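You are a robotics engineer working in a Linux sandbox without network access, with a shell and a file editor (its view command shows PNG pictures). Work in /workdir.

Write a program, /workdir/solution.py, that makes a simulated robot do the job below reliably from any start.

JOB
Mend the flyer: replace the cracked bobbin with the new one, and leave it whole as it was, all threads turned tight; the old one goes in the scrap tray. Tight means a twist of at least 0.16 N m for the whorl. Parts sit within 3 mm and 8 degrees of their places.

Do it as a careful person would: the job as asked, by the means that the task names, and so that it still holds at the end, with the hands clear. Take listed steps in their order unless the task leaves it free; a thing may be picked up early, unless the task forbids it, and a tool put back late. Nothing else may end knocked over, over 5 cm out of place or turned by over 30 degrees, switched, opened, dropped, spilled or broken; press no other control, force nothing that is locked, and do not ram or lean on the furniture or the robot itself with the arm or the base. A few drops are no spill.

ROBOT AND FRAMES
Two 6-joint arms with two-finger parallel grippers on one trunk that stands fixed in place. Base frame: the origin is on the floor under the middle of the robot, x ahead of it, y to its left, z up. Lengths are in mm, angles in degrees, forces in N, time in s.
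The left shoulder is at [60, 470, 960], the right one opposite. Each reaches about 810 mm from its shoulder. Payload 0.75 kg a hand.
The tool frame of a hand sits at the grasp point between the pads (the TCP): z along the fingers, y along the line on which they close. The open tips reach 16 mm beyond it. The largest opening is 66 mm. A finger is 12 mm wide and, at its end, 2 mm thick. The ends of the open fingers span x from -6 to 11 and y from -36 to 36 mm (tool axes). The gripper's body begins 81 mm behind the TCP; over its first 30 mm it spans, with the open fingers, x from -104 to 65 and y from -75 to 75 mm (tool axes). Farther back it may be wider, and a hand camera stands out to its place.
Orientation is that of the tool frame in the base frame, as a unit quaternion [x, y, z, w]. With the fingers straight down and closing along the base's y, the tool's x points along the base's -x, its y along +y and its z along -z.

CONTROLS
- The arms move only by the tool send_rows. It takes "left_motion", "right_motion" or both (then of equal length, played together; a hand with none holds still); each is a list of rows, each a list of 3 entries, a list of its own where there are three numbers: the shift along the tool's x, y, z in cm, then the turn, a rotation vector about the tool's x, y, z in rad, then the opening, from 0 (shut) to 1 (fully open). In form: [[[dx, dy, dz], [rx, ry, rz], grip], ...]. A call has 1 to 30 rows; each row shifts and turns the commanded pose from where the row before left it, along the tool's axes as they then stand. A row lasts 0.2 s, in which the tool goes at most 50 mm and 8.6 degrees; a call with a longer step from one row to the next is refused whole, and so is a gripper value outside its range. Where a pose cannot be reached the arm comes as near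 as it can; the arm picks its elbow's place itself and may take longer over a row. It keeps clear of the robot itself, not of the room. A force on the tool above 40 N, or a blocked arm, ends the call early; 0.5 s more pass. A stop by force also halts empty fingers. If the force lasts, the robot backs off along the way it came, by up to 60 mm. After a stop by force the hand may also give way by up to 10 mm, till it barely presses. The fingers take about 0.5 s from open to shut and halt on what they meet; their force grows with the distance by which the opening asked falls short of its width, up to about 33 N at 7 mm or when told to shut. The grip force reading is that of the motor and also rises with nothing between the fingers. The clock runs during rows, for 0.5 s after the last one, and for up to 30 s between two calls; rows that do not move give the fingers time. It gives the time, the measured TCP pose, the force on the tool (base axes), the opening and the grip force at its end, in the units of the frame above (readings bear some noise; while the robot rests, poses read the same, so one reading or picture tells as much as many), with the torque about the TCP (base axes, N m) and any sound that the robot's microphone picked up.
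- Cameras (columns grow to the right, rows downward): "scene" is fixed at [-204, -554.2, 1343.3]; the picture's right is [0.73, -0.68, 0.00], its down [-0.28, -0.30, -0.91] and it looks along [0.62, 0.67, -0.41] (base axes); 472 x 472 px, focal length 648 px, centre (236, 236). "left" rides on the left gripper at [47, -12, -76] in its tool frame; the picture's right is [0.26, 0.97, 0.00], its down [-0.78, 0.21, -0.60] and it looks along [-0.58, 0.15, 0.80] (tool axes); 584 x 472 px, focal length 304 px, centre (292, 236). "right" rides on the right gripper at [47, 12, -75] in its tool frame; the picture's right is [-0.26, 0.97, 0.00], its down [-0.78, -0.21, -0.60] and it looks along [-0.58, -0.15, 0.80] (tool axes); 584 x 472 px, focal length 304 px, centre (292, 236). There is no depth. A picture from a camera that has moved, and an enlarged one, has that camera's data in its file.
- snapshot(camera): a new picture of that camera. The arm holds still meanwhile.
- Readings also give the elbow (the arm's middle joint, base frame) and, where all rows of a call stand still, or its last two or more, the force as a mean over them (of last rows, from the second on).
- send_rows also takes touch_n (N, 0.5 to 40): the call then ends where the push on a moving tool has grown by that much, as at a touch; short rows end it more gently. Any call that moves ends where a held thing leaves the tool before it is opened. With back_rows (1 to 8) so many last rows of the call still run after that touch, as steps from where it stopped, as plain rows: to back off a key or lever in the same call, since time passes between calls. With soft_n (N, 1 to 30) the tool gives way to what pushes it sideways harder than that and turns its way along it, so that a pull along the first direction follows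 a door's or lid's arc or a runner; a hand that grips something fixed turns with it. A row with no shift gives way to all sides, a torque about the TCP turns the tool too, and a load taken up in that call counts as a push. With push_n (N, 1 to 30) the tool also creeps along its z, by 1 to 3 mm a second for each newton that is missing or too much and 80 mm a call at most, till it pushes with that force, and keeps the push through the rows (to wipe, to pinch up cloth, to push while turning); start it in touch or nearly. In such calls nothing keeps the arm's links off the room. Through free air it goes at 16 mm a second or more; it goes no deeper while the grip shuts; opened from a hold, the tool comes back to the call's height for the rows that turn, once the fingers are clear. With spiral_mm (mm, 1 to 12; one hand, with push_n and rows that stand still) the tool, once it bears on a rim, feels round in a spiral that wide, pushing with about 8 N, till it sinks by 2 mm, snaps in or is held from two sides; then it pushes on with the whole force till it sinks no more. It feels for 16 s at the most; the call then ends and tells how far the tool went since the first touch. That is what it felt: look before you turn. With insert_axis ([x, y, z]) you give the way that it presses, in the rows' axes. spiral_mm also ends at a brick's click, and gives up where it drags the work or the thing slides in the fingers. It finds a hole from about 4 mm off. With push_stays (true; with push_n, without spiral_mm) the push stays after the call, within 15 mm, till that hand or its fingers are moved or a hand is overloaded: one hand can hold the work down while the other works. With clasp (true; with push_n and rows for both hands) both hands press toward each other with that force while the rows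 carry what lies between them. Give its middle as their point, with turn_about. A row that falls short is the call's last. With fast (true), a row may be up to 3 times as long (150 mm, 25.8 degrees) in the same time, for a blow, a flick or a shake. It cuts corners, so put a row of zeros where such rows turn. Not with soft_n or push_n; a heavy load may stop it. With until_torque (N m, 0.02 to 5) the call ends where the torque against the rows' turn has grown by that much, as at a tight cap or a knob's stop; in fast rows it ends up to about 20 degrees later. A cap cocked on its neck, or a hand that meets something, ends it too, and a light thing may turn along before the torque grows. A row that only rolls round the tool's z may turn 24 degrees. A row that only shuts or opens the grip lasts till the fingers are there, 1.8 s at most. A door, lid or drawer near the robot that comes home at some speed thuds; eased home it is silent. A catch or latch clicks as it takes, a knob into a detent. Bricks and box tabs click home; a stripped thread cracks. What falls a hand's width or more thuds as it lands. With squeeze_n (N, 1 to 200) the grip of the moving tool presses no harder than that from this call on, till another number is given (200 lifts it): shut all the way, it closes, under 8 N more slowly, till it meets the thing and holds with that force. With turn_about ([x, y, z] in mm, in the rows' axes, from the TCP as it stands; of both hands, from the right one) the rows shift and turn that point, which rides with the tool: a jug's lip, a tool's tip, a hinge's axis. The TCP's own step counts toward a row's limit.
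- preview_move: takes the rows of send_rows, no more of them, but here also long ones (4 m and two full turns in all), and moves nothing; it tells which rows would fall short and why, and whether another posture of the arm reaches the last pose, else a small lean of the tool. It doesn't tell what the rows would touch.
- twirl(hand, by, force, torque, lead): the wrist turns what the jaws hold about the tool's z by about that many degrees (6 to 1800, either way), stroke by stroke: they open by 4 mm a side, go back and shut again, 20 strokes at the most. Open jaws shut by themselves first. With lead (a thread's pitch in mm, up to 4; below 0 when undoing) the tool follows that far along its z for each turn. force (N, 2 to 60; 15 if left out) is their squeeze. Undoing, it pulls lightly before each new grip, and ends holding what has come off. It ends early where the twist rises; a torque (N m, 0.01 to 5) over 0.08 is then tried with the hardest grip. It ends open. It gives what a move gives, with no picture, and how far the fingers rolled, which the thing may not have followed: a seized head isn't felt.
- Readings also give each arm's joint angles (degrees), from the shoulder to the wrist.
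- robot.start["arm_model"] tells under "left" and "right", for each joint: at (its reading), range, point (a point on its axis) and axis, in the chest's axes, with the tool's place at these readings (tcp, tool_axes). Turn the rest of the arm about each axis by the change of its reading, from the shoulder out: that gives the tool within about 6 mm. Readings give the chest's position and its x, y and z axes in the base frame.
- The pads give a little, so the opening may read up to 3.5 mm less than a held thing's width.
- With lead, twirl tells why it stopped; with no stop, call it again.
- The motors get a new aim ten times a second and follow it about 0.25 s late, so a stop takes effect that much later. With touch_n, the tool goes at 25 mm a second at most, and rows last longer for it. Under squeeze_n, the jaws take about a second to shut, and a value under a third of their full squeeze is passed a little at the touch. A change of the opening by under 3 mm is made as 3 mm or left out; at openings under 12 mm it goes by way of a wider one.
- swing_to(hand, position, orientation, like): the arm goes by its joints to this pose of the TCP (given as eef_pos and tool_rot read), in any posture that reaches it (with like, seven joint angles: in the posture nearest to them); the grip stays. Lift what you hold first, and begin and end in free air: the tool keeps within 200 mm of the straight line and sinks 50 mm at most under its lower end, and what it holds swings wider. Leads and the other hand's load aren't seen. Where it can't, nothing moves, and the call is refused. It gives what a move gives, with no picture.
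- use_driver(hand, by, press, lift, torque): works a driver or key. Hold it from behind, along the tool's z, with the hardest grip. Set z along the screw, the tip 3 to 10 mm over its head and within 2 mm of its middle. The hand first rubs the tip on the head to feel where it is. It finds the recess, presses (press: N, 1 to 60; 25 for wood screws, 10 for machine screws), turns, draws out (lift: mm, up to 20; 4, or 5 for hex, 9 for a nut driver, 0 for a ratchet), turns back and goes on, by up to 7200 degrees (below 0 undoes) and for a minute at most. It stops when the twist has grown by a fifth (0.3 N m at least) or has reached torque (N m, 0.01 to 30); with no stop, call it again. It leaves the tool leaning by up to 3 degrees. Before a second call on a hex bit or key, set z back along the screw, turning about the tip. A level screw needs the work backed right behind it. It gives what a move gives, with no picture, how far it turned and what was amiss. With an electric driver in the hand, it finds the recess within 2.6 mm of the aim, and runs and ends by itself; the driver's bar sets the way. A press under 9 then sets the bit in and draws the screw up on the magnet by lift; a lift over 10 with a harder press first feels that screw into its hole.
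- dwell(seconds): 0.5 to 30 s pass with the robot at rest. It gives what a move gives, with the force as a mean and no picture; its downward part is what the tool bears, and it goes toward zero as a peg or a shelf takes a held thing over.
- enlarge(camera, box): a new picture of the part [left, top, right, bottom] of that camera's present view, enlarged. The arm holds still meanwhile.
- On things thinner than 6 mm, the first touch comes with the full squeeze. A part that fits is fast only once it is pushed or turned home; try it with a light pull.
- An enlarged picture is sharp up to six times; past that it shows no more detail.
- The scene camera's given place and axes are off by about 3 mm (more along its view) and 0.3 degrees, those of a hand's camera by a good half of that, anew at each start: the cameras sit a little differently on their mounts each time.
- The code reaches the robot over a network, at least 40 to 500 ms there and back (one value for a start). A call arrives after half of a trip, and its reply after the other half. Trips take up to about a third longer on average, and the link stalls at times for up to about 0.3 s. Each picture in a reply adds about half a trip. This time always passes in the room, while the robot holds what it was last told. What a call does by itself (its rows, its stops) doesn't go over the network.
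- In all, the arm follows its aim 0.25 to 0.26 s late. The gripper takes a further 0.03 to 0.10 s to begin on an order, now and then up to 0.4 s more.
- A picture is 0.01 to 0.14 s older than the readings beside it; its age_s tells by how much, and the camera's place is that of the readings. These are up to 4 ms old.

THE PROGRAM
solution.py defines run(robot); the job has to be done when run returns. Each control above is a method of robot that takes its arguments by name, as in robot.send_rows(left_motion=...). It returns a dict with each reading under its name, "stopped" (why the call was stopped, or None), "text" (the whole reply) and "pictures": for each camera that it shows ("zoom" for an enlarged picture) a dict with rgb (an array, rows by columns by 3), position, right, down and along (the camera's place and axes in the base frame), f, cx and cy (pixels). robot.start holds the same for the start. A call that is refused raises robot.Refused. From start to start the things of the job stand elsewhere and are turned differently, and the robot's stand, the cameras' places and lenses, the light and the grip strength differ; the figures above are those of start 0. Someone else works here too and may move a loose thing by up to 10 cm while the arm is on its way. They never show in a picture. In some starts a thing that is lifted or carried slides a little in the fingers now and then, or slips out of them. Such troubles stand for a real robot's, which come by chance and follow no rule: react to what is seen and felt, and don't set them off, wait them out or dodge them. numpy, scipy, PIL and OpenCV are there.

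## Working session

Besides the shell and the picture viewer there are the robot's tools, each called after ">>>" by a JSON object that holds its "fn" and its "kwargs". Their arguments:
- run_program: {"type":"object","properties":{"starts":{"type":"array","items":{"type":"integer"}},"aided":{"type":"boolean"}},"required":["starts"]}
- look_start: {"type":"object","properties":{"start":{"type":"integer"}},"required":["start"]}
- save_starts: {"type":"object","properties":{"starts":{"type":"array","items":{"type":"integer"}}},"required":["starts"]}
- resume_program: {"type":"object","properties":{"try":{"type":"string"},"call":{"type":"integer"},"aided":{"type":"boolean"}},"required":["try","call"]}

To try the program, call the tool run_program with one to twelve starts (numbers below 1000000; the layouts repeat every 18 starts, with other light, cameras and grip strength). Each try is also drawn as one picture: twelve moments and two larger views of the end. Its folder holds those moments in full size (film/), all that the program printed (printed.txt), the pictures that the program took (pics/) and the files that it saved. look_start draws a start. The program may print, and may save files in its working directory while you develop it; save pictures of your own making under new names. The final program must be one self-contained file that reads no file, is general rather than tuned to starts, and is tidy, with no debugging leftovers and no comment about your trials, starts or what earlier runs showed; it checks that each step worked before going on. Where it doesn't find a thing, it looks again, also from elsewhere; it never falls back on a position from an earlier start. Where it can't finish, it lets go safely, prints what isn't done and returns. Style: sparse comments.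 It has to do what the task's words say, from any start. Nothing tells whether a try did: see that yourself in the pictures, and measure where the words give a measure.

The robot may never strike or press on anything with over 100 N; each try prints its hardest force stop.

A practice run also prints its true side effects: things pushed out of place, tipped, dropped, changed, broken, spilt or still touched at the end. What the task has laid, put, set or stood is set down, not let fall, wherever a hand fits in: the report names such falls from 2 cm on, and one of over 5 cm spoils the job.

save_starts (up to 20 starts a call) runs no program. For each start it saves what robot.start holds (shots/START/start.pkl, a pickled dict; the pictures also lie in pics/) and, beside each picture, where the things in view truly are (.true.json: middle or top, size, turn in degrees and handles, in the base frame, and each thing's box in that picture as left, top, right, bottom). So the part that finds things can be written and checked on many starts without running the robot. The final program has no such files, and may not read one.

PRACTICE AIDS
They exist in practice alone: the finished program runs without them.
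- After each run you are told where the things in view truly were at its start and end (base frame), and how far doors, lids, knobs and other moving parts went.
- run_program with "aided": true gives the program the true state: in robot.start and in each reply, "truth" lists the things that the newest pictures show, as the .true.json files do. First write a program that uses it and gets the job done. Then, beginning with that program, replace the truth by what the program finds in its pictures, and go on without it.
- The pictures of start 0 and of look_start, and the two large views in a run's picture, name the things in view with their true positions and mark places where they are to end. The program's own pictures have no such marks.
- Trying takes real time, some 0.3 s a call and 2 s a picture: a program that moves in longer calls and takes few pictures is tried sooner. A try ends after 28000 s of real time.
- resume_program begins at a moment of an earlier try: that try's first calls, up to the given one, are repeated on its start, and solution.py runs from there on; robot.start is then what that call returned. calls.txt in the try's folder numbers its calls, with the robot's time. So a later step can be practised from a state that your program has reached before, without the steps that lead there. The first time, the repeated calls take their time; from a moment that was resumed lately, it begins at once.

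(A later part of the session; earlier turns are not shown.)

View /workdir/runs/028_start13/film.png

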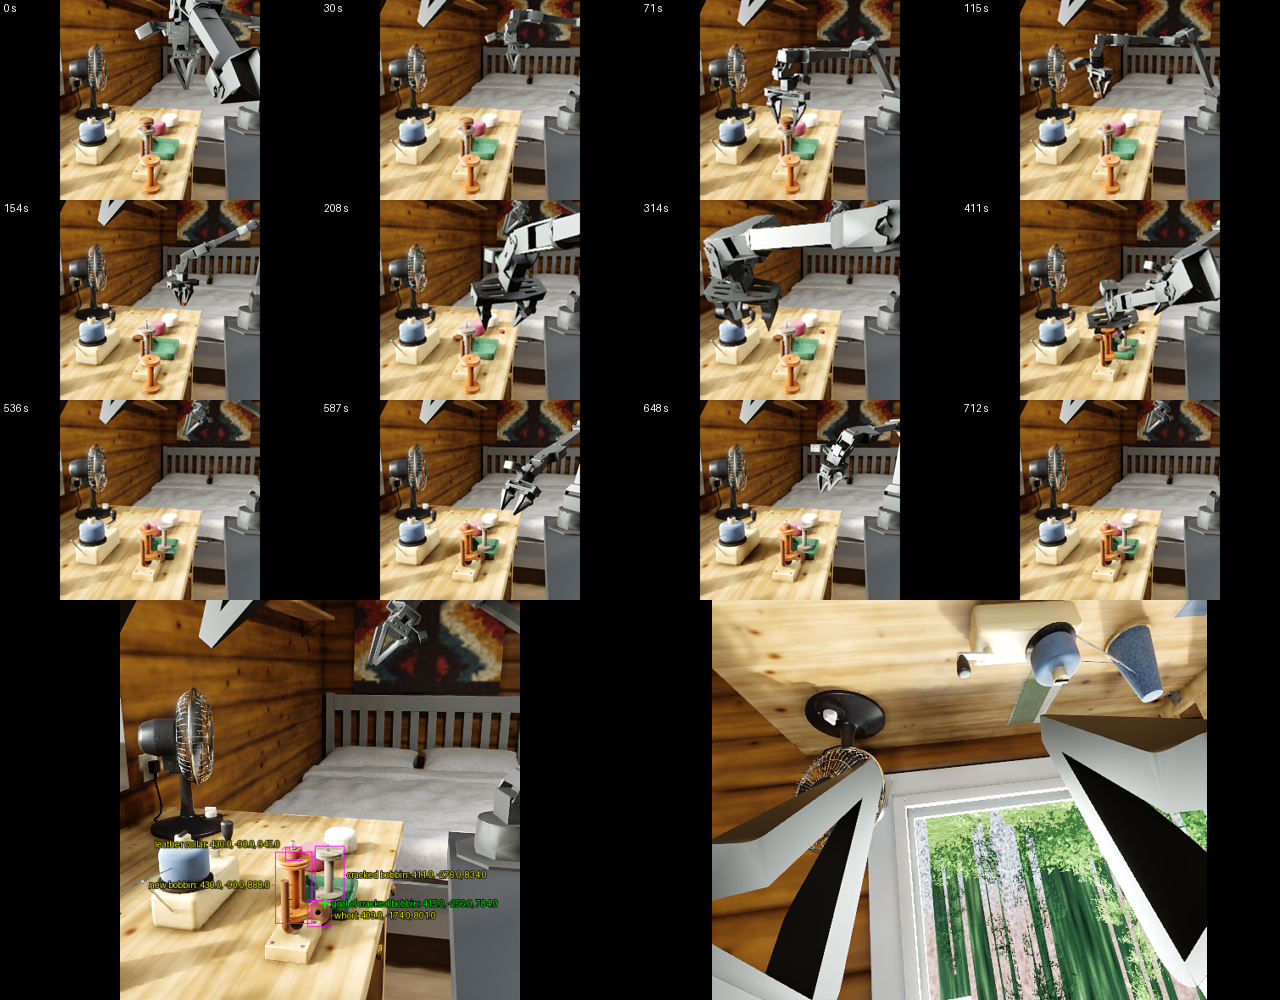

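```bash
cd /workdir && wc -l src/*.py && cat src/a_geometry.py src/b_shapes.py
```

```text
  171 src/a_geometry.py
   44 src/b_shapes.py
  205 src/c_vision.py
  207 src/d_arm.py
  205 src/e_job.py
  371 src/f_job.py
 1203 total
"""Mend the flyer: swap the cracked bobbin for the new one and screw the whorl back on."""
from collections import namedtuple
from itertools import chain, product

import cv2
import numpy as np
from scipy.spatial.transform import Rotation

UP = np.array([0., 0., 1.])


class Miss(Exception):
    """A step did not work."""


# ---------------------------------------------------------------- geometry

def unit(v):
    v = np.asarray(v, float)
    return v / np.linalg.norm(v, axis=-1, keepdims=True)


def turn(vector):
    return Rotation.from_rotvec(vector).as_matrix()


def rotvec(R):
    return Rotation.from_matrix(R).as_rotvec()


def spin(degrees):
    return turn(np.radians(degrees) * UP)


def between(a, b):
    """The least rotation that takes direction a to direction b."""
    axis = np.cross(a, b)
    return turn(unit(axis + 1e-12) * np.arctan2(np.linalg.norm(axis), np.dot(a, b)))


def angle(a, b):
    return np.degrees(np.arccos(np.clip(np.dot(a, b), -1, 1)))


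def flat(v):
    return np.linalg.norm(np.asarray(v)[..., :2], axis=-1)


def grid(middle, reach, step):
    """Points on a level about the middle."""
    x, y = (np.arange(-round(r / step), round(r / step) + 1) * step for r in reach * np.ones(2))
    return middle + np.stack(np.meshgrid(x, y, 0., indexing='ij'), -1).reshape(-1, 3)


class Pose:
    def __init__(self, p=(0, 0, 0), R=np.eye(3)):
        self.p, self.R = np.array(p, float), np.array(R, float)

    def __call__(self, points):
        return np.asarray(points, float) @ self.R.T + self.p

    def __matmul__(self, other):
        return Pose(self(other.p), self.R @ other.R)

    @property
    def axis(self):
        return self.R[:, 2]

    def inverse(self):
        return Pose(-self.p @ self.R, self.R.T)

    def moved(self, by):
        return Pose(self.p + by, self.R)

    def raised(self, by):
        return self.moved(by * self.axis)

    def towards(self, other, share):
        return Pose(self.p + share * (other.p - self.p), turn(share * rotvec(other.R @ self.R.T)) @ self.R)

    def angle_to(self, other):
        return np.degrees(np.linalg.norm(rotvec(other.R @ self.R.T)))


def pointing(point, tilt, out, up):
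    """A tool pose whose fingers point against up, tilted toward out."""
    c, s = np.cos(np.radians(tilt)), np.sin(np.radians(tilt))
    x, z = -c * out - s * up, s * out - c * up
    return Pose(point, np.c_[x, np.cross(z, x), z])


class Lathe:
    """A turned solid, given by (radius, height, whether that corner shows as an edge)."""

    def __init__(self, profile, at=(0, 0, 0)):
        self.profile, self.at = np.array(profile, float), np.array(at, float)

    def moved(self, by):
        return Lathe(self.profile, self.at + by)

    def corners(self):
        a = np.linspace(0, 2 * np.pi, 16, endpoint=False)
        return np.vstack([np.c_[r * np.cos(a), r * np.sin(a), z + 0 * a] for r, z, _ in self.profile]) + self.at

    def outline(self, eye, gap):
        eye = eye - self.at
        points, tangents = [], []
        for k, (r, z, edge) in enumerate(self.profile):
            if edge and r > 0:
                a = np.linspace(0, 2 * np.pi, max(10, int(2 * np.pi * r / gap)), endpoint=False) + k
                points.append(np.c_[r * np.cos(a), r * np.sin(a), z + 0 * a])
                tangents.append(np.c_[-np.sin(a), np.cos(a), 0 * a])
        for (r0, z0, _), (r1, z1, _) in zip(self.profile, self.profile[1:]):
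            if z1 - z0 < 1:
                continue
            cosine = (r0 + (r1 - r0) / (z1 - z0) * (eye[2] - z0)) / max(flat(eye), 1e-6)
            if abs(cosine) < .95:
                for a in np.arctan2(eye[1], eye[0]) + np.array([1, -1]) * np.arccos(cosine):
                    out = np.array([np.cos(a), np.sin(a), 0])
                    line = Wire([(r0 * out + z0 * UP, r1 * out + z1 * UP)]).outline(eye, gap)
                    points.append(line[0])
                    tangents.append(line[1])
        return np.vstack(points) + self.at, np.vstack(tangents)

    def hides(self, eye, points):
        o, d = eye - self.at, points - eye
        end = 1 - .8 / np.linalg.norm(d, axis=1)
        hit = np.zeros(len(d), bool)
        with np.errstate(all='ignore'):
            for (r0, z0, _), (r1, z1, _) in zip(self.profile, self.profile[1:]):
                if abs(z1 - z0) < 1e-3:
                    t = (z0 - o[2]) / d[:, 2]
                    r = flat(o + t[:, None] * d)
                    hit |= (t > 0) & (t < end) & (r > min(r0, r1)) & (r < max(r0, r1) - .05)
                    continue
                slope = (r1 - r0) / (z1 - z0)
                g = r0 - .05 + slope * (o[2] - z0)
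                a = flat(d) ** 2 - (slope * d[:, 2]) ** 2
                b = d[:, :2] @ o[:2] - g * slope * d[:, 2]
                root = np.sqrt(b * b - a * (o[:2] @ o[:2] - g * g))
                for t in ((-b - root) / a, (-b + root) / a):
                    z = o[2] + t * d[:, 2]
                    hit |= (t > 0) & (t < end) & (z >= min(z0, z1)) & (z <= max(z0, z1))
        return hit


class Wire:
    """Straight edges, given by their ends."""

    def __init__(self, edges):
        self.edges = np.array(edges, float)

    def corners(self):
        return self.edges.reshape(-1, 3)

    def outline(self, eye, gap):
        points, tangents = [], []
        for a, b in self.edges:
            n = max(1, int(np.linalg.norm(b - a) / gap))
            points.append(a + (np.arange(n)[:, None] + .5) / n * (b - a))
            tangents.append(np.tile(unit(b - a), (n, 1)))
        return np.vstack(points), np.vstack(tangents)

    def hides(self, eye, points):
        return np.zeros(len(points), bool)


def corners(shape):
    return np.vstack([solid.corners() for solid in shape])


# ---------------------------------------------------------------- shapes (mm)

def mirrored(half, height):
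    return Lathe(half + [(r, height - z, edge) for r, z, edge in half[::-1]] + [(*half[0][:2], 0)])


BOBBIN = mirrored([(4.2, 1.5, 1), (5.65, 0, 1), (26.95, 0, 1), (27.95, 1, 1), (27.95, 4, 1), (26.2, 6, 1),
                   (27.95, 8, 1), (27.95, 11, 1), (9.4, 14, 1)], 100)
COLLAR = mirrored([(4.33, 1.55, 1), (5.75, 0, 1), (12, 0, 1), (13, 1, 1)], 14)
WHORL = Lathe([(0, 0, 0), (19, 0, 1), (23, 2.4, 1), (23, 5.4, 1), (20.3, 7.9, 1), (23, 10.4, 1), (23, 14.4, 1),
               (18.4, 18, 0), (0, 20, 0)])

# The flyer's frame has its origin where the bobbin sits, and its two arms along y.
BLOCK, SPINDLE = 58., 127.
FLYER = ([Lathe([(4, 0, 1), (4, SPINDLE - 1, 0), (3, SPINDLE, 1), (0, SPINDLE, 0)]),
          Lathe([(0, -23, 0), (13.3, -23, 0), (16.4, -11, 1), (11, 0, 1), (0, 0, 0)])]
         + [Lathe([(0, 14, 0), (6.37, 14, 0), (6.37, 80, 1), (0, 80, 0)], (0, y, 0)) for y in (-47, 47)]
         + [Lathe([(3.4, 0, 1), (0, .5, 0)], (x, y, -32.4)) for x in (-24.5, 24.5) for y in (-40, 40)])
TRAY_FLOOR, TRAY_RIM = 4., 30.
TIP, PAD = 16., 2.5


def finger_edges(width):
    edges = []
    for side in (-1, 1):
        inner, outer = (-1.1, side * width / 2, 15.4), (8.4, side * width / 2, 15.4)
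        edges += [(inner, outer), (inner, (-21.2, side * (width / 2 + 5.5), -40)),
                  ((8.4, side * (width / 2 + 3), 15.4), (15.6, side * (width / 2 + 18.3), -20))]
    return Wire(edges)


def finger_hull(width, side):
    return np.array([(x, side * (width / 2 + y), z) for z, xs, thick in ((16.5, (-2, 9), 3), (-60, (-26, 23), 40))
                     for x in xs for y in (0, thick)])


def hand_points(width):
    """Points on the fingers, the gripper's body and the camera."""
    fingers = [(1 - t) * hull[:4] + t * hull[4:] for hull in (finger_hull(width, -1), finger_hull(width, 1))
               for t in np.linspace(0, 1, 8)]
    body = [grid(np.array([-18, 0, z]), np.array([87.5, 75]), 12.5) for z in (-81, -111)]
    return np.vstack(fingers + body + [grid(np.array([60, 0, -65]), 25, 12.5)])
```

```bash
cd /workdir && cat src/c_vision.py
```

```text
# ---------------------------------------------------------------- vision

Fit = namedtuple('Fit', 'pose score')


class View:
    """A picture with its camera."""

    def __init__(self, picture, correction=Pose()):
        self.rgb = np.asarray(picture['rgb'], np.uint8)
        self.eye = correction(picture['position'])
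        self.axes = Rotation.from_matrix([picture[k] for k in ('right', 'down', 'along')]).as_matrix() @ correction.R.T
        self.f, self.centre = picture['f'], np.array([picture['cx'], picture['cy']]) - .5
        self.size = np.array(self.rgb.shape[1::-1])
        self.image = cv2.GaussianBlur(16 * np.sqrt(self.rgb.astype(np.float32) + 6), (0, 0), .8)
        self.free = np.ones(self.rgb.shape[:2], np.uint8)
        self.maps = {}

    def depth(self, points):
        return (points - self.eye) @ self.axes[2]

    def project(self, points):
        d = (points - self.eye) @ self.axes.T
        return self.centre + self.f * d[..., :2] / np.maximum(d[..., 2:], 1)

    def pixel(self, point):
        """The size of a pixel there, in mm."""
        return max(self.depth(point), 20.) / self.f

    def cover(self, points):
        """Marks what lies behind these points' hull as unseen."""
        hull = cv2.convexHull(np.clip(self.project(points), -2e4, 2e4).astype(np.int32))
        cv2.fillConvexPoly(self.free, hull, 0)
        cv2.polylines(self.free, [hull], True, 0, int(np.clip(self.f / 50, 3, 30)))

    def sample(self, image, points):
        at = np.clip(np.rint(self.project(points)), 0, self.size - 1).astype(int)
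        return image[at[..., 1], at[..., 0]]

    def sees(self, points):
        uv = self.project(points)
        inside = ((uv > 3) & (uv < self.size - 4)).all(-1) & (self.depth(points) > 5)
        return inside & (self.sample(self.free, points) > 0)

    def colour(self, points):
        """Hue (degrees, red being 0), saturation and brightness at these points."""
        rgb = np.float32(self.sample(cv2.blur(self.rgb, (3, 3)), points)) / 255
        h, s, v = cv2.cvtColor(rgb.reshape(1, -1, 3), cv2.COLOR_RGB2HSV)[0].T.reshape(3, *points.shape[:-1])
        return (h + 60) % 360 - 60, s, v

    def contour(self, shape, pose, gap, whole=False):
        """Points and tangents of the shape's visible edges, in its own frame."""
        eye = pose.inverse()(self.eye)
        points, tangents = (np.vstack(c) for c in zip(*(solid.outline(eye, gap) for solid in shape)))
        seen = self.sees(pose(points)) | whole
        for solid in shape:
            seen[seen] = ~solid.hides(eye, points[seen])
        return points[seen], tangents[seen]

    def nearness(self, blur):
        """For each of 12 directions, how near each pixel is to an edge that faces that way."""
        shrink = max(1, int(blur / 1.5))
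        if shrink not in self.maps:
            image = cv2.GaussianBlur(self.image, (0, 0), .45 * shrink)[::shrink, ::shrink] if shrink > 1 else self.image
            gx, gy = (cv2.Sobel(image, cv2.CV_32F, *order, scale=1 / 8) for order in ((1, 0), (0, 1)))
            c, s = (gx * gx - gy * gy).sum(2), 2 * (gx * gy).sum(2)
            size, way = np.sqrt(np.hypot(c, s)), np.arctan2(s, c) / 2
            low = max(3., 2 * np.median(size))
            edge = cv2.Canny(*((20 * size * f(way)).astype(np.int16) for f in (np.cos, np.sin)), 20 * low, 35 * low,
                             L2gradient=True) > 0
            facing = [edge & (np.cos(2 * way - k * np.pi / 6) > .8) for k in range(12)]
            self.maps[shrink] = shrink * np.minimum([cv2.distanceTransform(np.uint8(~e), cv2.DIST_L2, 3)
                                                     for e in facing], 1000)
        near = np.exp(-.5 * (self.maps[shrink] / blur) ** 2)
        near -= .7 * np.array([cv2.blur(m, (int(12 * blur / shrink),) * 2) for m in near])
        return np.pad(near * self.free[::shrink, ::shrink], ((0, 0), (1, 1), (1, 1))), shrink

    def rate(self, points, tangents, Rs, ps, near, shrink):
        """How well a contour lies on the picture's edges, for many poses at once."""
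        rates = []
        for i in range(0, len(ps), 2000):
            A = np.float32(self.axes @ Rs[i:i + 2000])
            X = A @ np.float32(points.T) + np.float32((ps[i:i + 2000] - self.eye) @ self.axes.T)[:, :, None]
            T = A @ np.float32(tangents.T)
            u, v = X[:, 0] / X[:, 2], X[:, 1] / X[:, 2]
            way = np.rint(np.arctan2(u * T[:, 2] - T[:, 0], T[:, 1] - v * T[:, 2]) * (12 / np.pi)).astype(int) % 12
            col = np.clip((u * self.f + self.centre[0]) / shrink + 1.5, 0, near.shape[2] - 1).astype(int)
            row = np.clip((v * self.f + self.centre[1]) / shrink + 1.5, 0, near.shape[1] - 1).astype(int)
            rates.append(near[way, row, col].mean(1))
        return np.concatenate(rates)

    def edges(self, uv, normals, reach):
        """Distance along each normal to the best edge within reach, and that edge's weight."""
        steps = np.arange(-reach - 1.5, reach + 1.6, .5)
        line = 0
        for side in (-1.5, 0, 1.5):
            at = np.float32((uv + side * normals[:, ::-1] * [1, -1])[:, None] + steps[:, None] * normals[:, None])
            line += cv2.remap(self.image, at[..., 0], at[..., 1], cv2.INTER_CUBIC, borderMode=cv2.BORDER_REPLICATE) / 3
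        slope = np.linalg.norm(line[:, 2:] - line[:, :-2], axis=2)
        before, peak, after = slope[:, :-2], slope[:, 1:-1], slope[:, 2:]
        at = steps[2:-2] + .25 * (before - after) / np.minimum(before - 2 * peak + after, -1e-6)
        weight = np.where((peak > before) & (peak >= after) & (peak > 2.5), peak ** 2 / (peak ** 2 + 36), 0)
        best = np.arange(len(uv)), np.argmax(weight * np.exp(-2 * (at / reach) ** 2), 1)
        return np.where(weight[best] > 0, at[best], 0), weight[best]

    def refine(self, shape, pose, prior, slack, reach):
        stiffness = np.diag(1 / slack ** 2)
        for reach in (reach, reach, reach / 2 + 1, 2, 2, 1.5):
            points, tangents = self.contour(shape, pose, 4 * self.pixel(pose.p))
            if len(points) < 15:
                return Fit(pose, 0.)
            X = pose(points)
            uv = self.project(X)
            normals = unit((self.project(pose(points + .05 * tangents)) - uv)[:, ::-1] * [1, -1] + 1e-12)
            off, weight = self.edges(uv, normals, reach)
            G = np.stack([((self.project(X + .1 * a) - uv) * normals).sum(1) / .1 for a in np.eye(3)], 1)
            J = np.c_[G, np.cross(X - pose.p, G)]
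            x, back = np.zeros(6), np.r_[prior.p - pose.p, rotvec(prior.R @ pose.R.T)]
            for _ in range(5):
                k = weight / (1 + ((off - J @ x) / (.3 * reach)) ** 2) ** 2
                x = np.linalg.solve((J.T * k) @ J + stiffness, (J.T * k) @ off + stiffness @ back)
            pose = Pose(pose.p + x[:3], turn(x[3:]) @ pose.R)
        return Fit(pose, float(np.mean(weight * np.exp(-.5 * ((off - J @ x) / .7) ** 2))))

    def fit(self, shape, guess, shift, tilt, yaw=0., pivot=None):
        """Finds a shape near a guess that is good to about shift (mm), tilt and yaw (degrees)."""
        rng = np.random.default_rng(0)
        pixel = self.pixel(guess(corners(shape).mean(0)))
        pivot = guess.p if pivot is None else pivot
        points, tangents = self.contour(shape, guess, 2 * pixel)
        if len(points) < 15:
            return Fit(guess, 0.)
        some = rng.permutation(len(points))[:200]
        slack = np.r_[np.ones(3) * shift, np.radians([tilt, tilt, yaw]) + 1e-5]

        def poses(x):
            Q = turn(x[:, 3:])
            return Q @ guess.R, pivot + Q @ (guess.p - pivot) + x[:, :3]

        x = rng.normal(size=(12000, 6)) * slack
        for blur in (2., 1.4, 1., .7, .5):
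            rates = self.rate(points[some], tangents[some], *poses(x), *self.nearness(max(1., blur / pixel)))
            best = x[np.argsort(.004 * ((x / slack) ** 2).sum(1) - rates)[:100]]
            x = np.repeat(best, 20, 0)
            x += rng.normal(size=x.shape) * np.minimum(slack / 2, blur * np.array([.7, .7, .7, .015, .015, .015]))
            x[:, :3] += rng.normal(size=(len(x), 1)) * min(blur, slack[:3].min() / 3) * unit(guess.p - self.eye)
            x = np.vstack([best, x])
        tried, fits = [], []
        for x, R, p in zip(best, *poses(best)):
            if len(tried) < 4 and all(np.linalg.norm((x - other) * [1, 1, 1, 60, 60, 40]) > 2.5 for other in tried):
                tried.append(x)
                fits.append(self.refine(shape, Pose(p, R), guess, slack, max(2., 1 / pixel)))
        return max(fits, key=lambda fit: fit.score)

    def scan(self, shape, rests, middle, reach):
        """The likeliest poses of a shape within reach of a point, given how it may rest on that level."""
        rng, maps, found = np.random.default_rng(0), self.nearness(1.5), []
        cells = grid(middle, reach, 80)
        for cell in cells[self.sees(cells) | (len(cells) < 30) & (self.depth(cells) > 50)]:
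            pixel = self.pixel(cell)
            places = grid(cell, 40, max(1., 1.5 * pixel))
            for rest in rests:
                points, tangents = self.contour(shape, rest.moved(cell), 1.5 * pixel, True)
                some = rng.permutation(len(points))[:150]
                rates = self.rate(points[some], tangents[some], rest.R + np.zeros((len(places), 1, 1)), places + rest.p,
                                  *maps)
                found.append(Fit(rest.moved(places[rates.argmax()]), rates.max()))
        return sorted(found, key=lambda fit: -fit.score)


class Camera:
    def __init__(self, robot, name, arm=None):
        self.robot, self.name, self.arm = robot, name, arm
        self.mount = np.zeros(3)
        self.first = View(robot.start['pictures'][name], arm.read.inverse() if arm else Pose())

    def calibrate(self):
        """Finds how the camera sits on the hand from where the open fingers show."""
        view = View(self.robot.snapshot(camera=self.name)['pictures'][self.name], self.arm.read.inverse())
        fit = view.fit([finger_edges(self.arm.width)], Pose(), 1.8, 0)
        if fit.score > .6:
            self.mount = -fit.pose.p

    def look(self, points=None, margin=0.):
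        """A new picture, enlarged about the points if there are any."""
        arm, size = self.arm, self.first.size
        if points is None:
            reply = self.robot.snapshot(camera=self.name)
        else:
            ways = margin * np.vstack([np.eye(3), -np.eye(3)])
            place = arm.pose @ Pose(self.mount) if arm else Pose()
            uv = np.vstack([self.first.project(place.inverse()(points + way)) for way in ways])
            low, high = np.clip(uv.min(0), 0, size), np.clip(uv.max(0), 0, size)
            half = size / 2 * np.clip(((high - low) / size).max(), 1 / 6, 1)
            middle = np.clip((low + high) / 2, half, size - half)
            reply = self.robot.enlarge(camera=self.name, box=[int(v) for v in (*(middle - half), *(middle + half))])
        picture, = reply['pictures'].values()
        if not arm:
            return View(picture)
        view = View(picture, arm.pose @ Pose(self.mount) @ arm.read.inverse())
        for side in (-1, 1):
            view.cover(arm.pose(finger_hull(arm.width, side)))
        return view
```

```bash
cd /workdir && cat src/d_arm.py
```

```text
# ---------------------------------------------------------------- arms

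class Arm:
    """One arm. Its readings are off by a turn about the wrist and a shift, which pose makes up for."""
    JOINTS = [0, 1, 3, 4, 5, 6]
    LOW, HIGH = np.array([-170, -100, 11, -170, -100, -172]), np.array([170, 68, 170, 170, 124, 172])
    FRICTION = np.array([.15, .95, .42, .25, .3, .25])  # degrees by which a moving joint trails
    OPEN, WRIST, LENGTH, SQUEEZE = 66., 200., 599., 40

    def __init__(self, robot, name):
        self.robot, self.name = robot, name
        model, chest = robot.start['arm_model'][name], np.array(robot.start['chest position'])
        self.signs = np.r_[np.ones(5), np.sign(np.dot(model['axis'][-1], model['tool_axes'][2]))]
        self.zero = np.array(model['at'])[self.JOINTS] * self.signs
        self.points = np.array(model['point'])[self.JOINTS] + chest
        self.axes = unit(np.array(model['axis'])[self.JOINTS]) * self.signs[:, None]
        self.tool = Pose(model['tcp'] + chest, Rotation.from_matrix(np.array(model['tool_axes']).T).as_matrix())
        self.shoulder, self.error, self.bias = self.points[1], Pose(), np.zeros(6)
        self.note(robot.start)
        self.command, self.opening = self.forward(self.q + self.sag(self.q))[0], 1.
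        self.camera = Camera(robot, name, self)
        self.load, self.grip = None, None

    def note(self, reply):
        self.reply = reply
        self.read = Pose(reply[self.name + '_eef_pos'], Rotation.from_quat(reply[self.name + '_tool_rot']).as_matrix())
        self.q = self.inverse(self.read, np.array(reply[self.name + '_joint angles'])[self.JOINTS] * self.signs)
        self.width = reply[self.name + '_grip_width']
        self.twist = -float(np.array(reply[self.name + '_ft_torque']) @ self.read.axis)

    @property
    def pose(self):
        return Pose(self.read.raised(-self.WRIST).p + self.error.p, self.error.R @ self.read.R).raised(self.WRIST)

    def told(self, pose):
        """What the readings say when the tool is at that pose."""
        return Pose(pose.raised(-self.WRIST).p - self.error.p, self.error.R.T @ pose.R).raised(self.WRIST)

    def correct(self, pose):
        """Takes note that the tool is truly at that pose."""
        self.error = Pose(pose.raised(-self.WRIST).p - self.read.raised(-self.WRIST).p, pose.R @ self.read.R.T)

    def forward(self, q):
        """The tool's pose as read, and its Jacobian (per degree)."""
        link, axes, points = Pose(), [], []
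        for axis, point, Q in zip(self.axes, self.points, turn(self.axes * np.radians(q - self.zero)[:, None])):
            axes.append(link.R @ axis)
            points.append(link(point))
            link = link @ Pose(point - Q @ point, Q)
        pose = link @ self.tool
        return pose, np.radians(np.vstack([np.cross(axes, pose.p - points).T, np.transpose(axes)]))

    def inverse(self, goal, q):
        q, scale = np.array(q, float), np.array([1, 1, 1, 200, 200, 200])
        for _ in range(60):
            pose, J = self.forward(q)
            error, J = np.r_[goal.p - pose.p, rotvec(goal.R @ pose.R.T)] * scale, J * scale[:, None]
            if np.abs(error).max() < .005:
                break
            step = np.linalg.solve(J.T @ J + .003 * np.eye(6), J.T @ error)
            q += step * min(1, 10 / np.abs(step).max())
            q[2] = max(q[2], 11.6)
        return q

    def sag(self, q):
        wrist = self.forward(q)[0].raised(-self.WRIST).p
        return self.bias + [0, -.0026 * flat(wrist - self.shoulder), -.45, 0, 0, 0]

    def outward(self, point):
        return unit((point - self.shoulder) * [1, 1, 0])

    def frame(self, point, tilt=0., swing=0.):
        """The pose at a point with the fingers down, tilted away from the shoulder and swung about the vertical."""
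        return pointing(point, tilt, spin(swing) @ self.outward(point), UP)

    def spare(self, pose):
        """How much reach the arm has left at that pose."""
        return self.LENGTH - np.linalg.norm(self.told(pose).raised(-self.WRIST).p - self.shoulder)

    def reaches(self, pose):
        if self.spare(pose) < -.1:
            return False
        q = self.inverse(self.told(pose), [self.q[0], 10, 80, 0, 70, 0])
        return bool((q > self.LOW).all() and (q < self.HIGH).all() and abs(q[3]) < 100 and q[4] > 12)

    def reachable(self, pose, point=np.zeros(3)):
        """The pose, leaned about a point of the tool as far as the arm's length demands."""
        pivot = pose(point)
        for _ in range(40):
            if self.spare(pose) > -.05:
                return pose
            way = unit(np.cross(pose.axis, pose.p - self.shoulder))
            Q = turn(way * min(.05, -self.spare(pose) / self.WRIST))
            pose = Pose(pivot + Q @ (pose.p - pivot), Q @ pose.R)
        raise Miss(f"{np.round(pivot)} is out of the {self.name} arm's reach")

    def rows(self, goal, step=45.):
        twist = rotvec(self.command.R.T @ goal.R)
        shift = goal.p - self.command.p
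        n = int(max(1, np.ceil(np.linalg.norm(shift) / step), np.ceil(np.degrees(np.linalg.norm(twist)) / 8)))
        rows = [[list(shift @ self.command.R @ turn(twist * i / n) / n / 10), list(twist / n), self.opening]
                for i in range(n)]
        self.command = goal
        return rows

    def still(self, n=1):
        return [[[0, 0, 0], [0, 0, 0], self.opening]] * n

    def play(self, rows, **options):
        """Plays rows; tells whether they ended on the touch or torque asked for."""
        for i in range(0, len(rows), 30):
            self.note(self.robot.send_rows(**{self.name + '_motion': rows[i:i + 30]}, **options))
            why = self.reply['stopped']
            if why or 'out of reach' in self.reply['text']:
                self.sync()
                if why and not {'touch_n', 'until_torque'} & set(options):
                    raise Miss(f'the {self.name} arm {why}')
                return bool(why)
        return False

    def aim(self, q, lead=0.):
        """Rows that make the joints come to rest at q."""
        return self.rows(self.forward(np.clip(q + self.sag(q) + lead, self.LOW + [0, 0, 2, 0, 0, 0], self.HIGH))[0])

    def relax(self, down=0.):
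        """Takes the strain off the arm, but for a light push down."""
        q = self.inverse(self.told(self.reachable(self.pose.moved(-down * UP))), self.q) if down else self.q
        self.play(self.aim(q))

    def follow(self, path, extra=0., hold=False, free=False, **options):
        """Goes through joint positions, leading each joint by its friction. In free air it learns the sag."""
        rows, last = [], self.q
        for q in path:
            rows += self.aim(q, np.sign(q - last) * (np.abs(q - last) > .04) * (self.FRICTION + extra))
            last = q
        self.play(rows + self.still(2) + ([] if hold else self.aim(last)), **options)
        if free:
            lag = self.inverse(self.command, self.q) - self.q - self.sag(self.q)
            self.bias = np.clip(self.bias + .35 * np.clip(lag, -1, 1), -.8, .8)

    def line(self, *goals, step=25., **options):
        """Goes straight from goal to goal; the last joint takes the long way round where its range demands."""
        path, pose, q = [], self.pose, self.q
        for goal in goals:
            n = int(max(1, np.ceil(np.linalg.norm(goal.p - pose.p) / step), np.ceil(pose.angle_to(goal) / 6)))
            for i in range(n):
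                q = self.inverse(self.told(self.reachable(pose.towards(goal, (i + 1) / n))), q)
                path.append(q)
            excess = 360 * round(q[5] / 360)
            for i in range(n):
                path[i - n][5] -= excess * (i + 1) / n
            pose = goal
        self.follow(path, **options)

    def lower(self, goal, point=np.zeros(3)):
        """Goes down onto something that the tool meets at the goal, and rests on it."""
        beyond = np.interp(self.spare(goal), (30, 150), (5, 2.5))
        self.line(self.reachable(goal.moved(-beyond * UP), point), step=6, hold=True, touch_n=20)
        self.relax(beyond / 2)

    def settle(self, goal, across=.8, along=3., point=np.zeros(3), tries=5):
        """Brings a point of the tool to where the goal pose has it."""
        goal, extra = self.reachable(goal, point), np.zeros((2, 6))
        for attempt in range(tries + 1):
            error, turned = self.told(goal)(point) - self.read(point), self.pose.angle_to(goal)
            if flat(error) < across and abs(error[2]) < along and turned < 1.8:
                return True
            if attempt == tries:
                return False
            if flat(error) > 4 or abs(error[2]) > 8 or turned > 1.6:
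                self.line(goal, free=True)
                continue
            J = self.forward(self.q)[1]
            J = J[:3] + np.cross(J[3:].T, self.read.R @ point).T
            error[2] *= abs(error[2]) > along / 2
            q, start = self.q.copy(), self.q
            q[[0, 1, 4]] += np.linalg.solve(J[:, [0, 1, 4]], error)
            side = (q > start).astype(int), np.arange(6)
            self.follow([q], extra[side], free=True)
            extra[side] += np.clip((q - self.q) * np.sign(q - start), -.3, .4)

    def sync(self):
        """Makes the commanded pose known, by a move to where the tool is."""
        self.command = self.forward(self.q + self.sag(self.q))[0]
        try:
            self.note(self.robot.swing_to(hand=self.name, position=list(self.command.p),
                                          orientation=list(Rotation.from_matrix(self.command.R).as_quat()),
                                          like=list(self.reply[self.name + '_joint angles'])))
        except self.robot.Refused:
            self.command = self.read

    def roll(self, to, step=22., **options):
        """Turns the last joint to an angle."""
        by = to - self.inverse(self.command, self.q)[5]
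        n = int(max(1, np.ceil(abs(by) / step)))
        self.command = self.command @ Pose(R=spin(by))
        return self.play([[[0, 0, 0], [0, 0, np.radians(by) / n], self.opening]] * n, **options)

    def open(self, width=OPEN):
        self.opening, self.load = min(1., width / self.OPEN), None
        self.play(self.still())

    def shut(self):
        self.opening = 0.
        self.play(self.still(), squeeze_n=self.SQUEEZE)
```

```bash
cd /workdir && cat src/e_job.py
```

```text
# ---------------------------------------------------------------- the workplace

BENCH, BENCH_REACH = np.array([480., 0., 780.]), np.array([200., 480.])
GOOD_FIT, CELL = .42, 5.


class Part:
    def __init__(self, name, solid, seat):
        self.name, self.solid, self.seat, self.pose = name, solid, seat, None
        self.radius, self.height = solid.profile[:, :2].max(0)
        self.tall = self.height > 2 * self.radius
        self.opening = 2 * self.radius + 15


class Workplace:
    """Knows where things are, looks for them, and moves the hands among them."""

    def __init__(self, robot):
        self.scene = Camera(robot, 'scene')
        self.arms = [Arm(robot, 'left'), Arm(robot, 'right')]
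        self.old, self.new = Part('cracked bobbin', BOBBIN, 0.), Part('new bobbin', BOBBIN, 0.)
        self.collar, self.whorl = Part('collar', COLLAR, 100.), Part('whorl', WHORL, 114.5)
        self.parts = [self.old, self.new, self.collar, self.whorl]
        self.stack = [self.old, self.collar, self.whorl]
        self.flyer, self.table, self.tray = None, BENCH[2], None
        self.cells, self.bare = None, False

    def other(self, arm):
        return self.arms[arm is self.arms[0]]

    def nearest(self, point):
        return sorted(self.arms, key=lambda arm: flat(arm.shoulder - point))

    def below(self, point):
        return np.r_[point[:2], self.table]

    def assembly(self):
        return FLYER + [part.solid.moved(part.seat * UP) for part in self.stack]

    def clearance(self, poses, but=None):
        """The least gap between an open hand at each pose and the things on the table."""
        posts = [(self.flyer([0, 0, -33]), 62)]
        if but not in self.stack:
            posts += [(self.flyer([0, y, z]), r) for y, z, r in (
                (0, 135, 28 if self.stack else 10), (-47, 80, 10), (47, 80, 10), (-25, 14, 20), (25, 14, 20))]
        if self.tray is not None and but is not self.old:
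            posts.append((self.tray + TRAY_RIM * UP, 80))
        for part in self.parts:
            if part.pose and part is not but and part not in self.stack:
                points = part.pose(part.solid.corners())
                middle = points.mean(0)
                posts.append((np.r_[middle[:2], points[:, 2].max()], flat(points - middle).max()))
        hand = hand_points(Arm.OPEN)
        points = np.array([pose(hand) for pose in poses])
        return np.min([np.maximum(flat(points - top) - r, points[..., 2] - top[2]).min(1) for top, r in posts], 0)

    def travel(self, arm, goal):
        """Goes up, across above everything, and down."""
        def high(pose):
            points = hand_points(arm.width)
            if arm.load:
                points = np.vstack([points, arm.grip(arm.load.solid.corners())])
            return pose.moved(UP * max(0., self.table + BLOCK + SPINDLE + 30 - pose(points)[:, 2].min()))

        corners = [high(pose) for pose in (arm.pose, goal) if high(pose).p[2] > pose.p[2] + 1]
        arm.line(*corners, goal, step=25. if arm.load else 40., free=True)
        if np.linalg.norm(arm.pose.p - goal.p) > 20:
            raise Miss(f'the {arm.name} arm did not arrive')

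    def retire(self, arm):
        home = arm.frame(arm.shoulder + [290, -np.sign(arm.shoulder[1]) * 60, 290], 35)
        if not arm.load and np.linalg.norm(home.p - arm.pose.p) > 40:
            self.travel(arm, home)

    def observe(self, arm, first=False):
        """Puts an empty hand where it sees the flyer from the side."""
        self.travel(arm, arm.frame(self.flyer.p - 170 * arm.outward(self.flyer.p) + 140 * UP, 40))
        self.register(arm, first)

    def watch(self, arm, point, swing):
        """Puts an empty hand where it sees a point on the table from above, if it can get there."""
        back, out = np.clip(flat(point - arm.shoulder) - 280, 0, 240), spin(swing) @ arm.outward(point)
        pose = pointing(self.below(point) + 260 * UP - back * out, np.degrees(np.arctan2(back + 65, 310)) - 15, out, UP)
        if not arm.reaches(pose):
            return False
        self.retire(self.other(arm))
        if flat(self.other(arm).pose.p - pose.p) < 200:
            return False
        self.travel(arm, pose)
        return True

    def cameras(self, point):
        """Cameras that may show a point; empty hands move to see it from new sides."""
        yield self.scene
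        for swing in (0, 35, -35):
            for arm in self.nearest(point):
                if not arm.load and self.watch(arm, point, swing):
                    yield arm.camera

    def look(self, camera, points=None, margin=0., but=None):
        view, arm = camera.look(points, margin), camera.arm
        if arm and arm.load and arm.load is not but:
            view.cover((arm.pose @ arm.grip)(arm.load.solid.corners()))
        return view

    def find_flyer(self):
        shape = self.assembly()
        turned = [solid for solid in shape if flat(solid.at) == 0]
        for camera in self.cameras(BENCH):
            tilt = 3. if camera.arm else 0.
            for guess, _ in camera.look().scan(turned, [Pose(BLOCK * UP)], BENCH, BENCH_REACH)[:3]:
                view = camera.look(guess(corners(shape)), 15)
                pose = view.fit(turned, guess, 12, tilt).pose
                maps = view.nearness(max(1., 1.5 / view.pixel(pose.p)))
                pose = max((pose @ Pose(R=spin(yaw)) for yaw in range(0, 180, 3)),
                           key=lambda at: view.rate(*view.contour(shape, at, 2., True), at.R[None], at.p[None], *maps))
                pose, score = view.fit(shape, pose, 2, tilt, 3)
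                if score > GOOD_FIT:
                    self.flyer, self.table = Pose(pose.p, between(pose.axis, UP) @ pose.R), pose.p[2] - BLOCK
                    self.cells = grid(self.below(pose.p) + [20, 0, 0], CELL * np.array([35, 90]), CELL).reshape(71, 181, 3)
                    return
        raise Miss('the flyer is not in sight')

    def register(self, arm, first=False):
        """Corrects an arm's readings by how it sees the flyer."""
        shape = self.assembly()
        for shift, tilt, yaw in [(3., 1.2, 1.), (8., 3., 3.), (13., 4., 4.), (18., 5., 5.)][first:]:
            view = self.look(arm.camera, self.flyer(corners(shape)), 3 * shift)
            pose, score = view.fit(shape, self.flyer, shift, tilt, yaw, arm.pose.p)
            if score > GOOD_FIT:
                return arm.correct(self.flyer @ pose.inverse() @ arm.pose)
        raise Miss('the flyer does not look as expected')

    def sight(self, part, camera, guess, shift, tilt):
        """The part's pose, if it shows near the guess."""
        view = self.look(camera, guess(part.solid.corners()), 2.5 * shift + 2, part)
        pose, score = view.fit([part.solid], guess, shift, tilt)
        return pose if score > GOOD_FIT else None

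    def find(self, part):
        """Finds a loose part, near where it was last or anywhere on the bench."""
        middle = self.below((part.pose or self.flyer).p)
        others = [p.pose.p for p in self.parts if p.pose and p is not part] + [self.flyer.p]
        for reach in (160, 400)[not part.pose:]:
            for camera in self.cameras(middle):
                guesses = self.look(camera).scan([part.solid], [Pose()], middle, reach)
                for guess in [pose for pose, _ in guesses if flat(pose.p - others).min() > 25][:3]:
                    pose = self.sight(part, camera, guess, 7, 1.5 if camera.arm else 0.)
                    if pose and abs(pose.p[2] - self.table) < 15:
                        part.pose = Pose(pose.p)
                        return
        raise Miss(f'the {part.name} is not in sight')

    def green(self, view, points):
        hue, saturation, _ = view.colour(points)
        return (abs(hue - 145) < 45) & (saturation > .1) & view.sees(points)

    def find_tray(self):
        """Finds the middle of the largest circle that the green tray surely covers."""
        middle = self.below(self.flyer.p if self.tray is None else self.tray)
        for camera in self.cameras(middle):
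            view, points = self.look(camera), grid(middle, 400, 4)
            green = self.green(view, points + TRAY_FLOOR * UP) & self.green(view, points + (TRAY_RIM - 2) * UP)
            green = cv2.morphologyEx(np.uint8(green).reshape(201, 201), cv2.MORPH_CLOSE, np.ones((3, 3)))
            room = 4 * cv2.distanceTransform(np.pad(green, 1), cv2.DIST_L2, 5)[1:-1, 1:-1].ravel()
            if room.max() > 46:
                self.tray = points[room > room.max() - 5].mean(0)
                return
        raise Miss('the scrap tray is not in sight')

    def chart(self, camera):
        """Notes where the table is seen to be bare wood."""
        view = self.look(camera)
        (hue, saturation, value), seen = view.colour(self.cells), view.sees(self.cells)
        if seen.any():
            wood = ((abs(hue - np.median(hue[seen])) < 16) & (value > .4 * np.median(value[seen]))
                    & (saturation > .4 * np.median(saturation[seen])) & (saturation < .7))
            self.bare = self.bare | cv2.morphologyEx(np.uint8(seen & wood), cv2.MORPH_OPEN, np.ones((3, 3)))

    def room(self, points):
        """How far the bare table reaches round these points."""
        bare = cv2.morphologyEx(self.bare, cv2.MORPH_CLOSE, np.ones((4, 4)))
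        room = CELL * cv2.distanceTransform(np.pad(bare, 1), cv2.DIST_L2, 5)
        at = np.clip(np.rint((points - self.cells[0, 0])[..., :2] / CELL) + 1, 0, np.array(room.shape) - 1).astype(int)
        return room[at[..., 0], at[..., 1]]

    def survey(self):
        for arm in self.arms:
            arm.camera.calibrate()
            arm.sync()
            self.retire(arm)
        self.find_flyer()
        near, far = self.nearest(self.flyer.p)
        self.observe(far, True)
        self.retire(far)
        self.find(self.new)
        self.find_tray()
        self.retire(far)
        self.observe(near, True)
        side = np.sign(near.shoulder[1] - self.flyer.p[1])
        for y in (300 * side, 130 * side):
            self.travel(near, pointing(self.below(self.flyer.p) + [-110, y, 320], 0, np.array([1., 0, 0]), UP))
            self.chart(near.camera)
```

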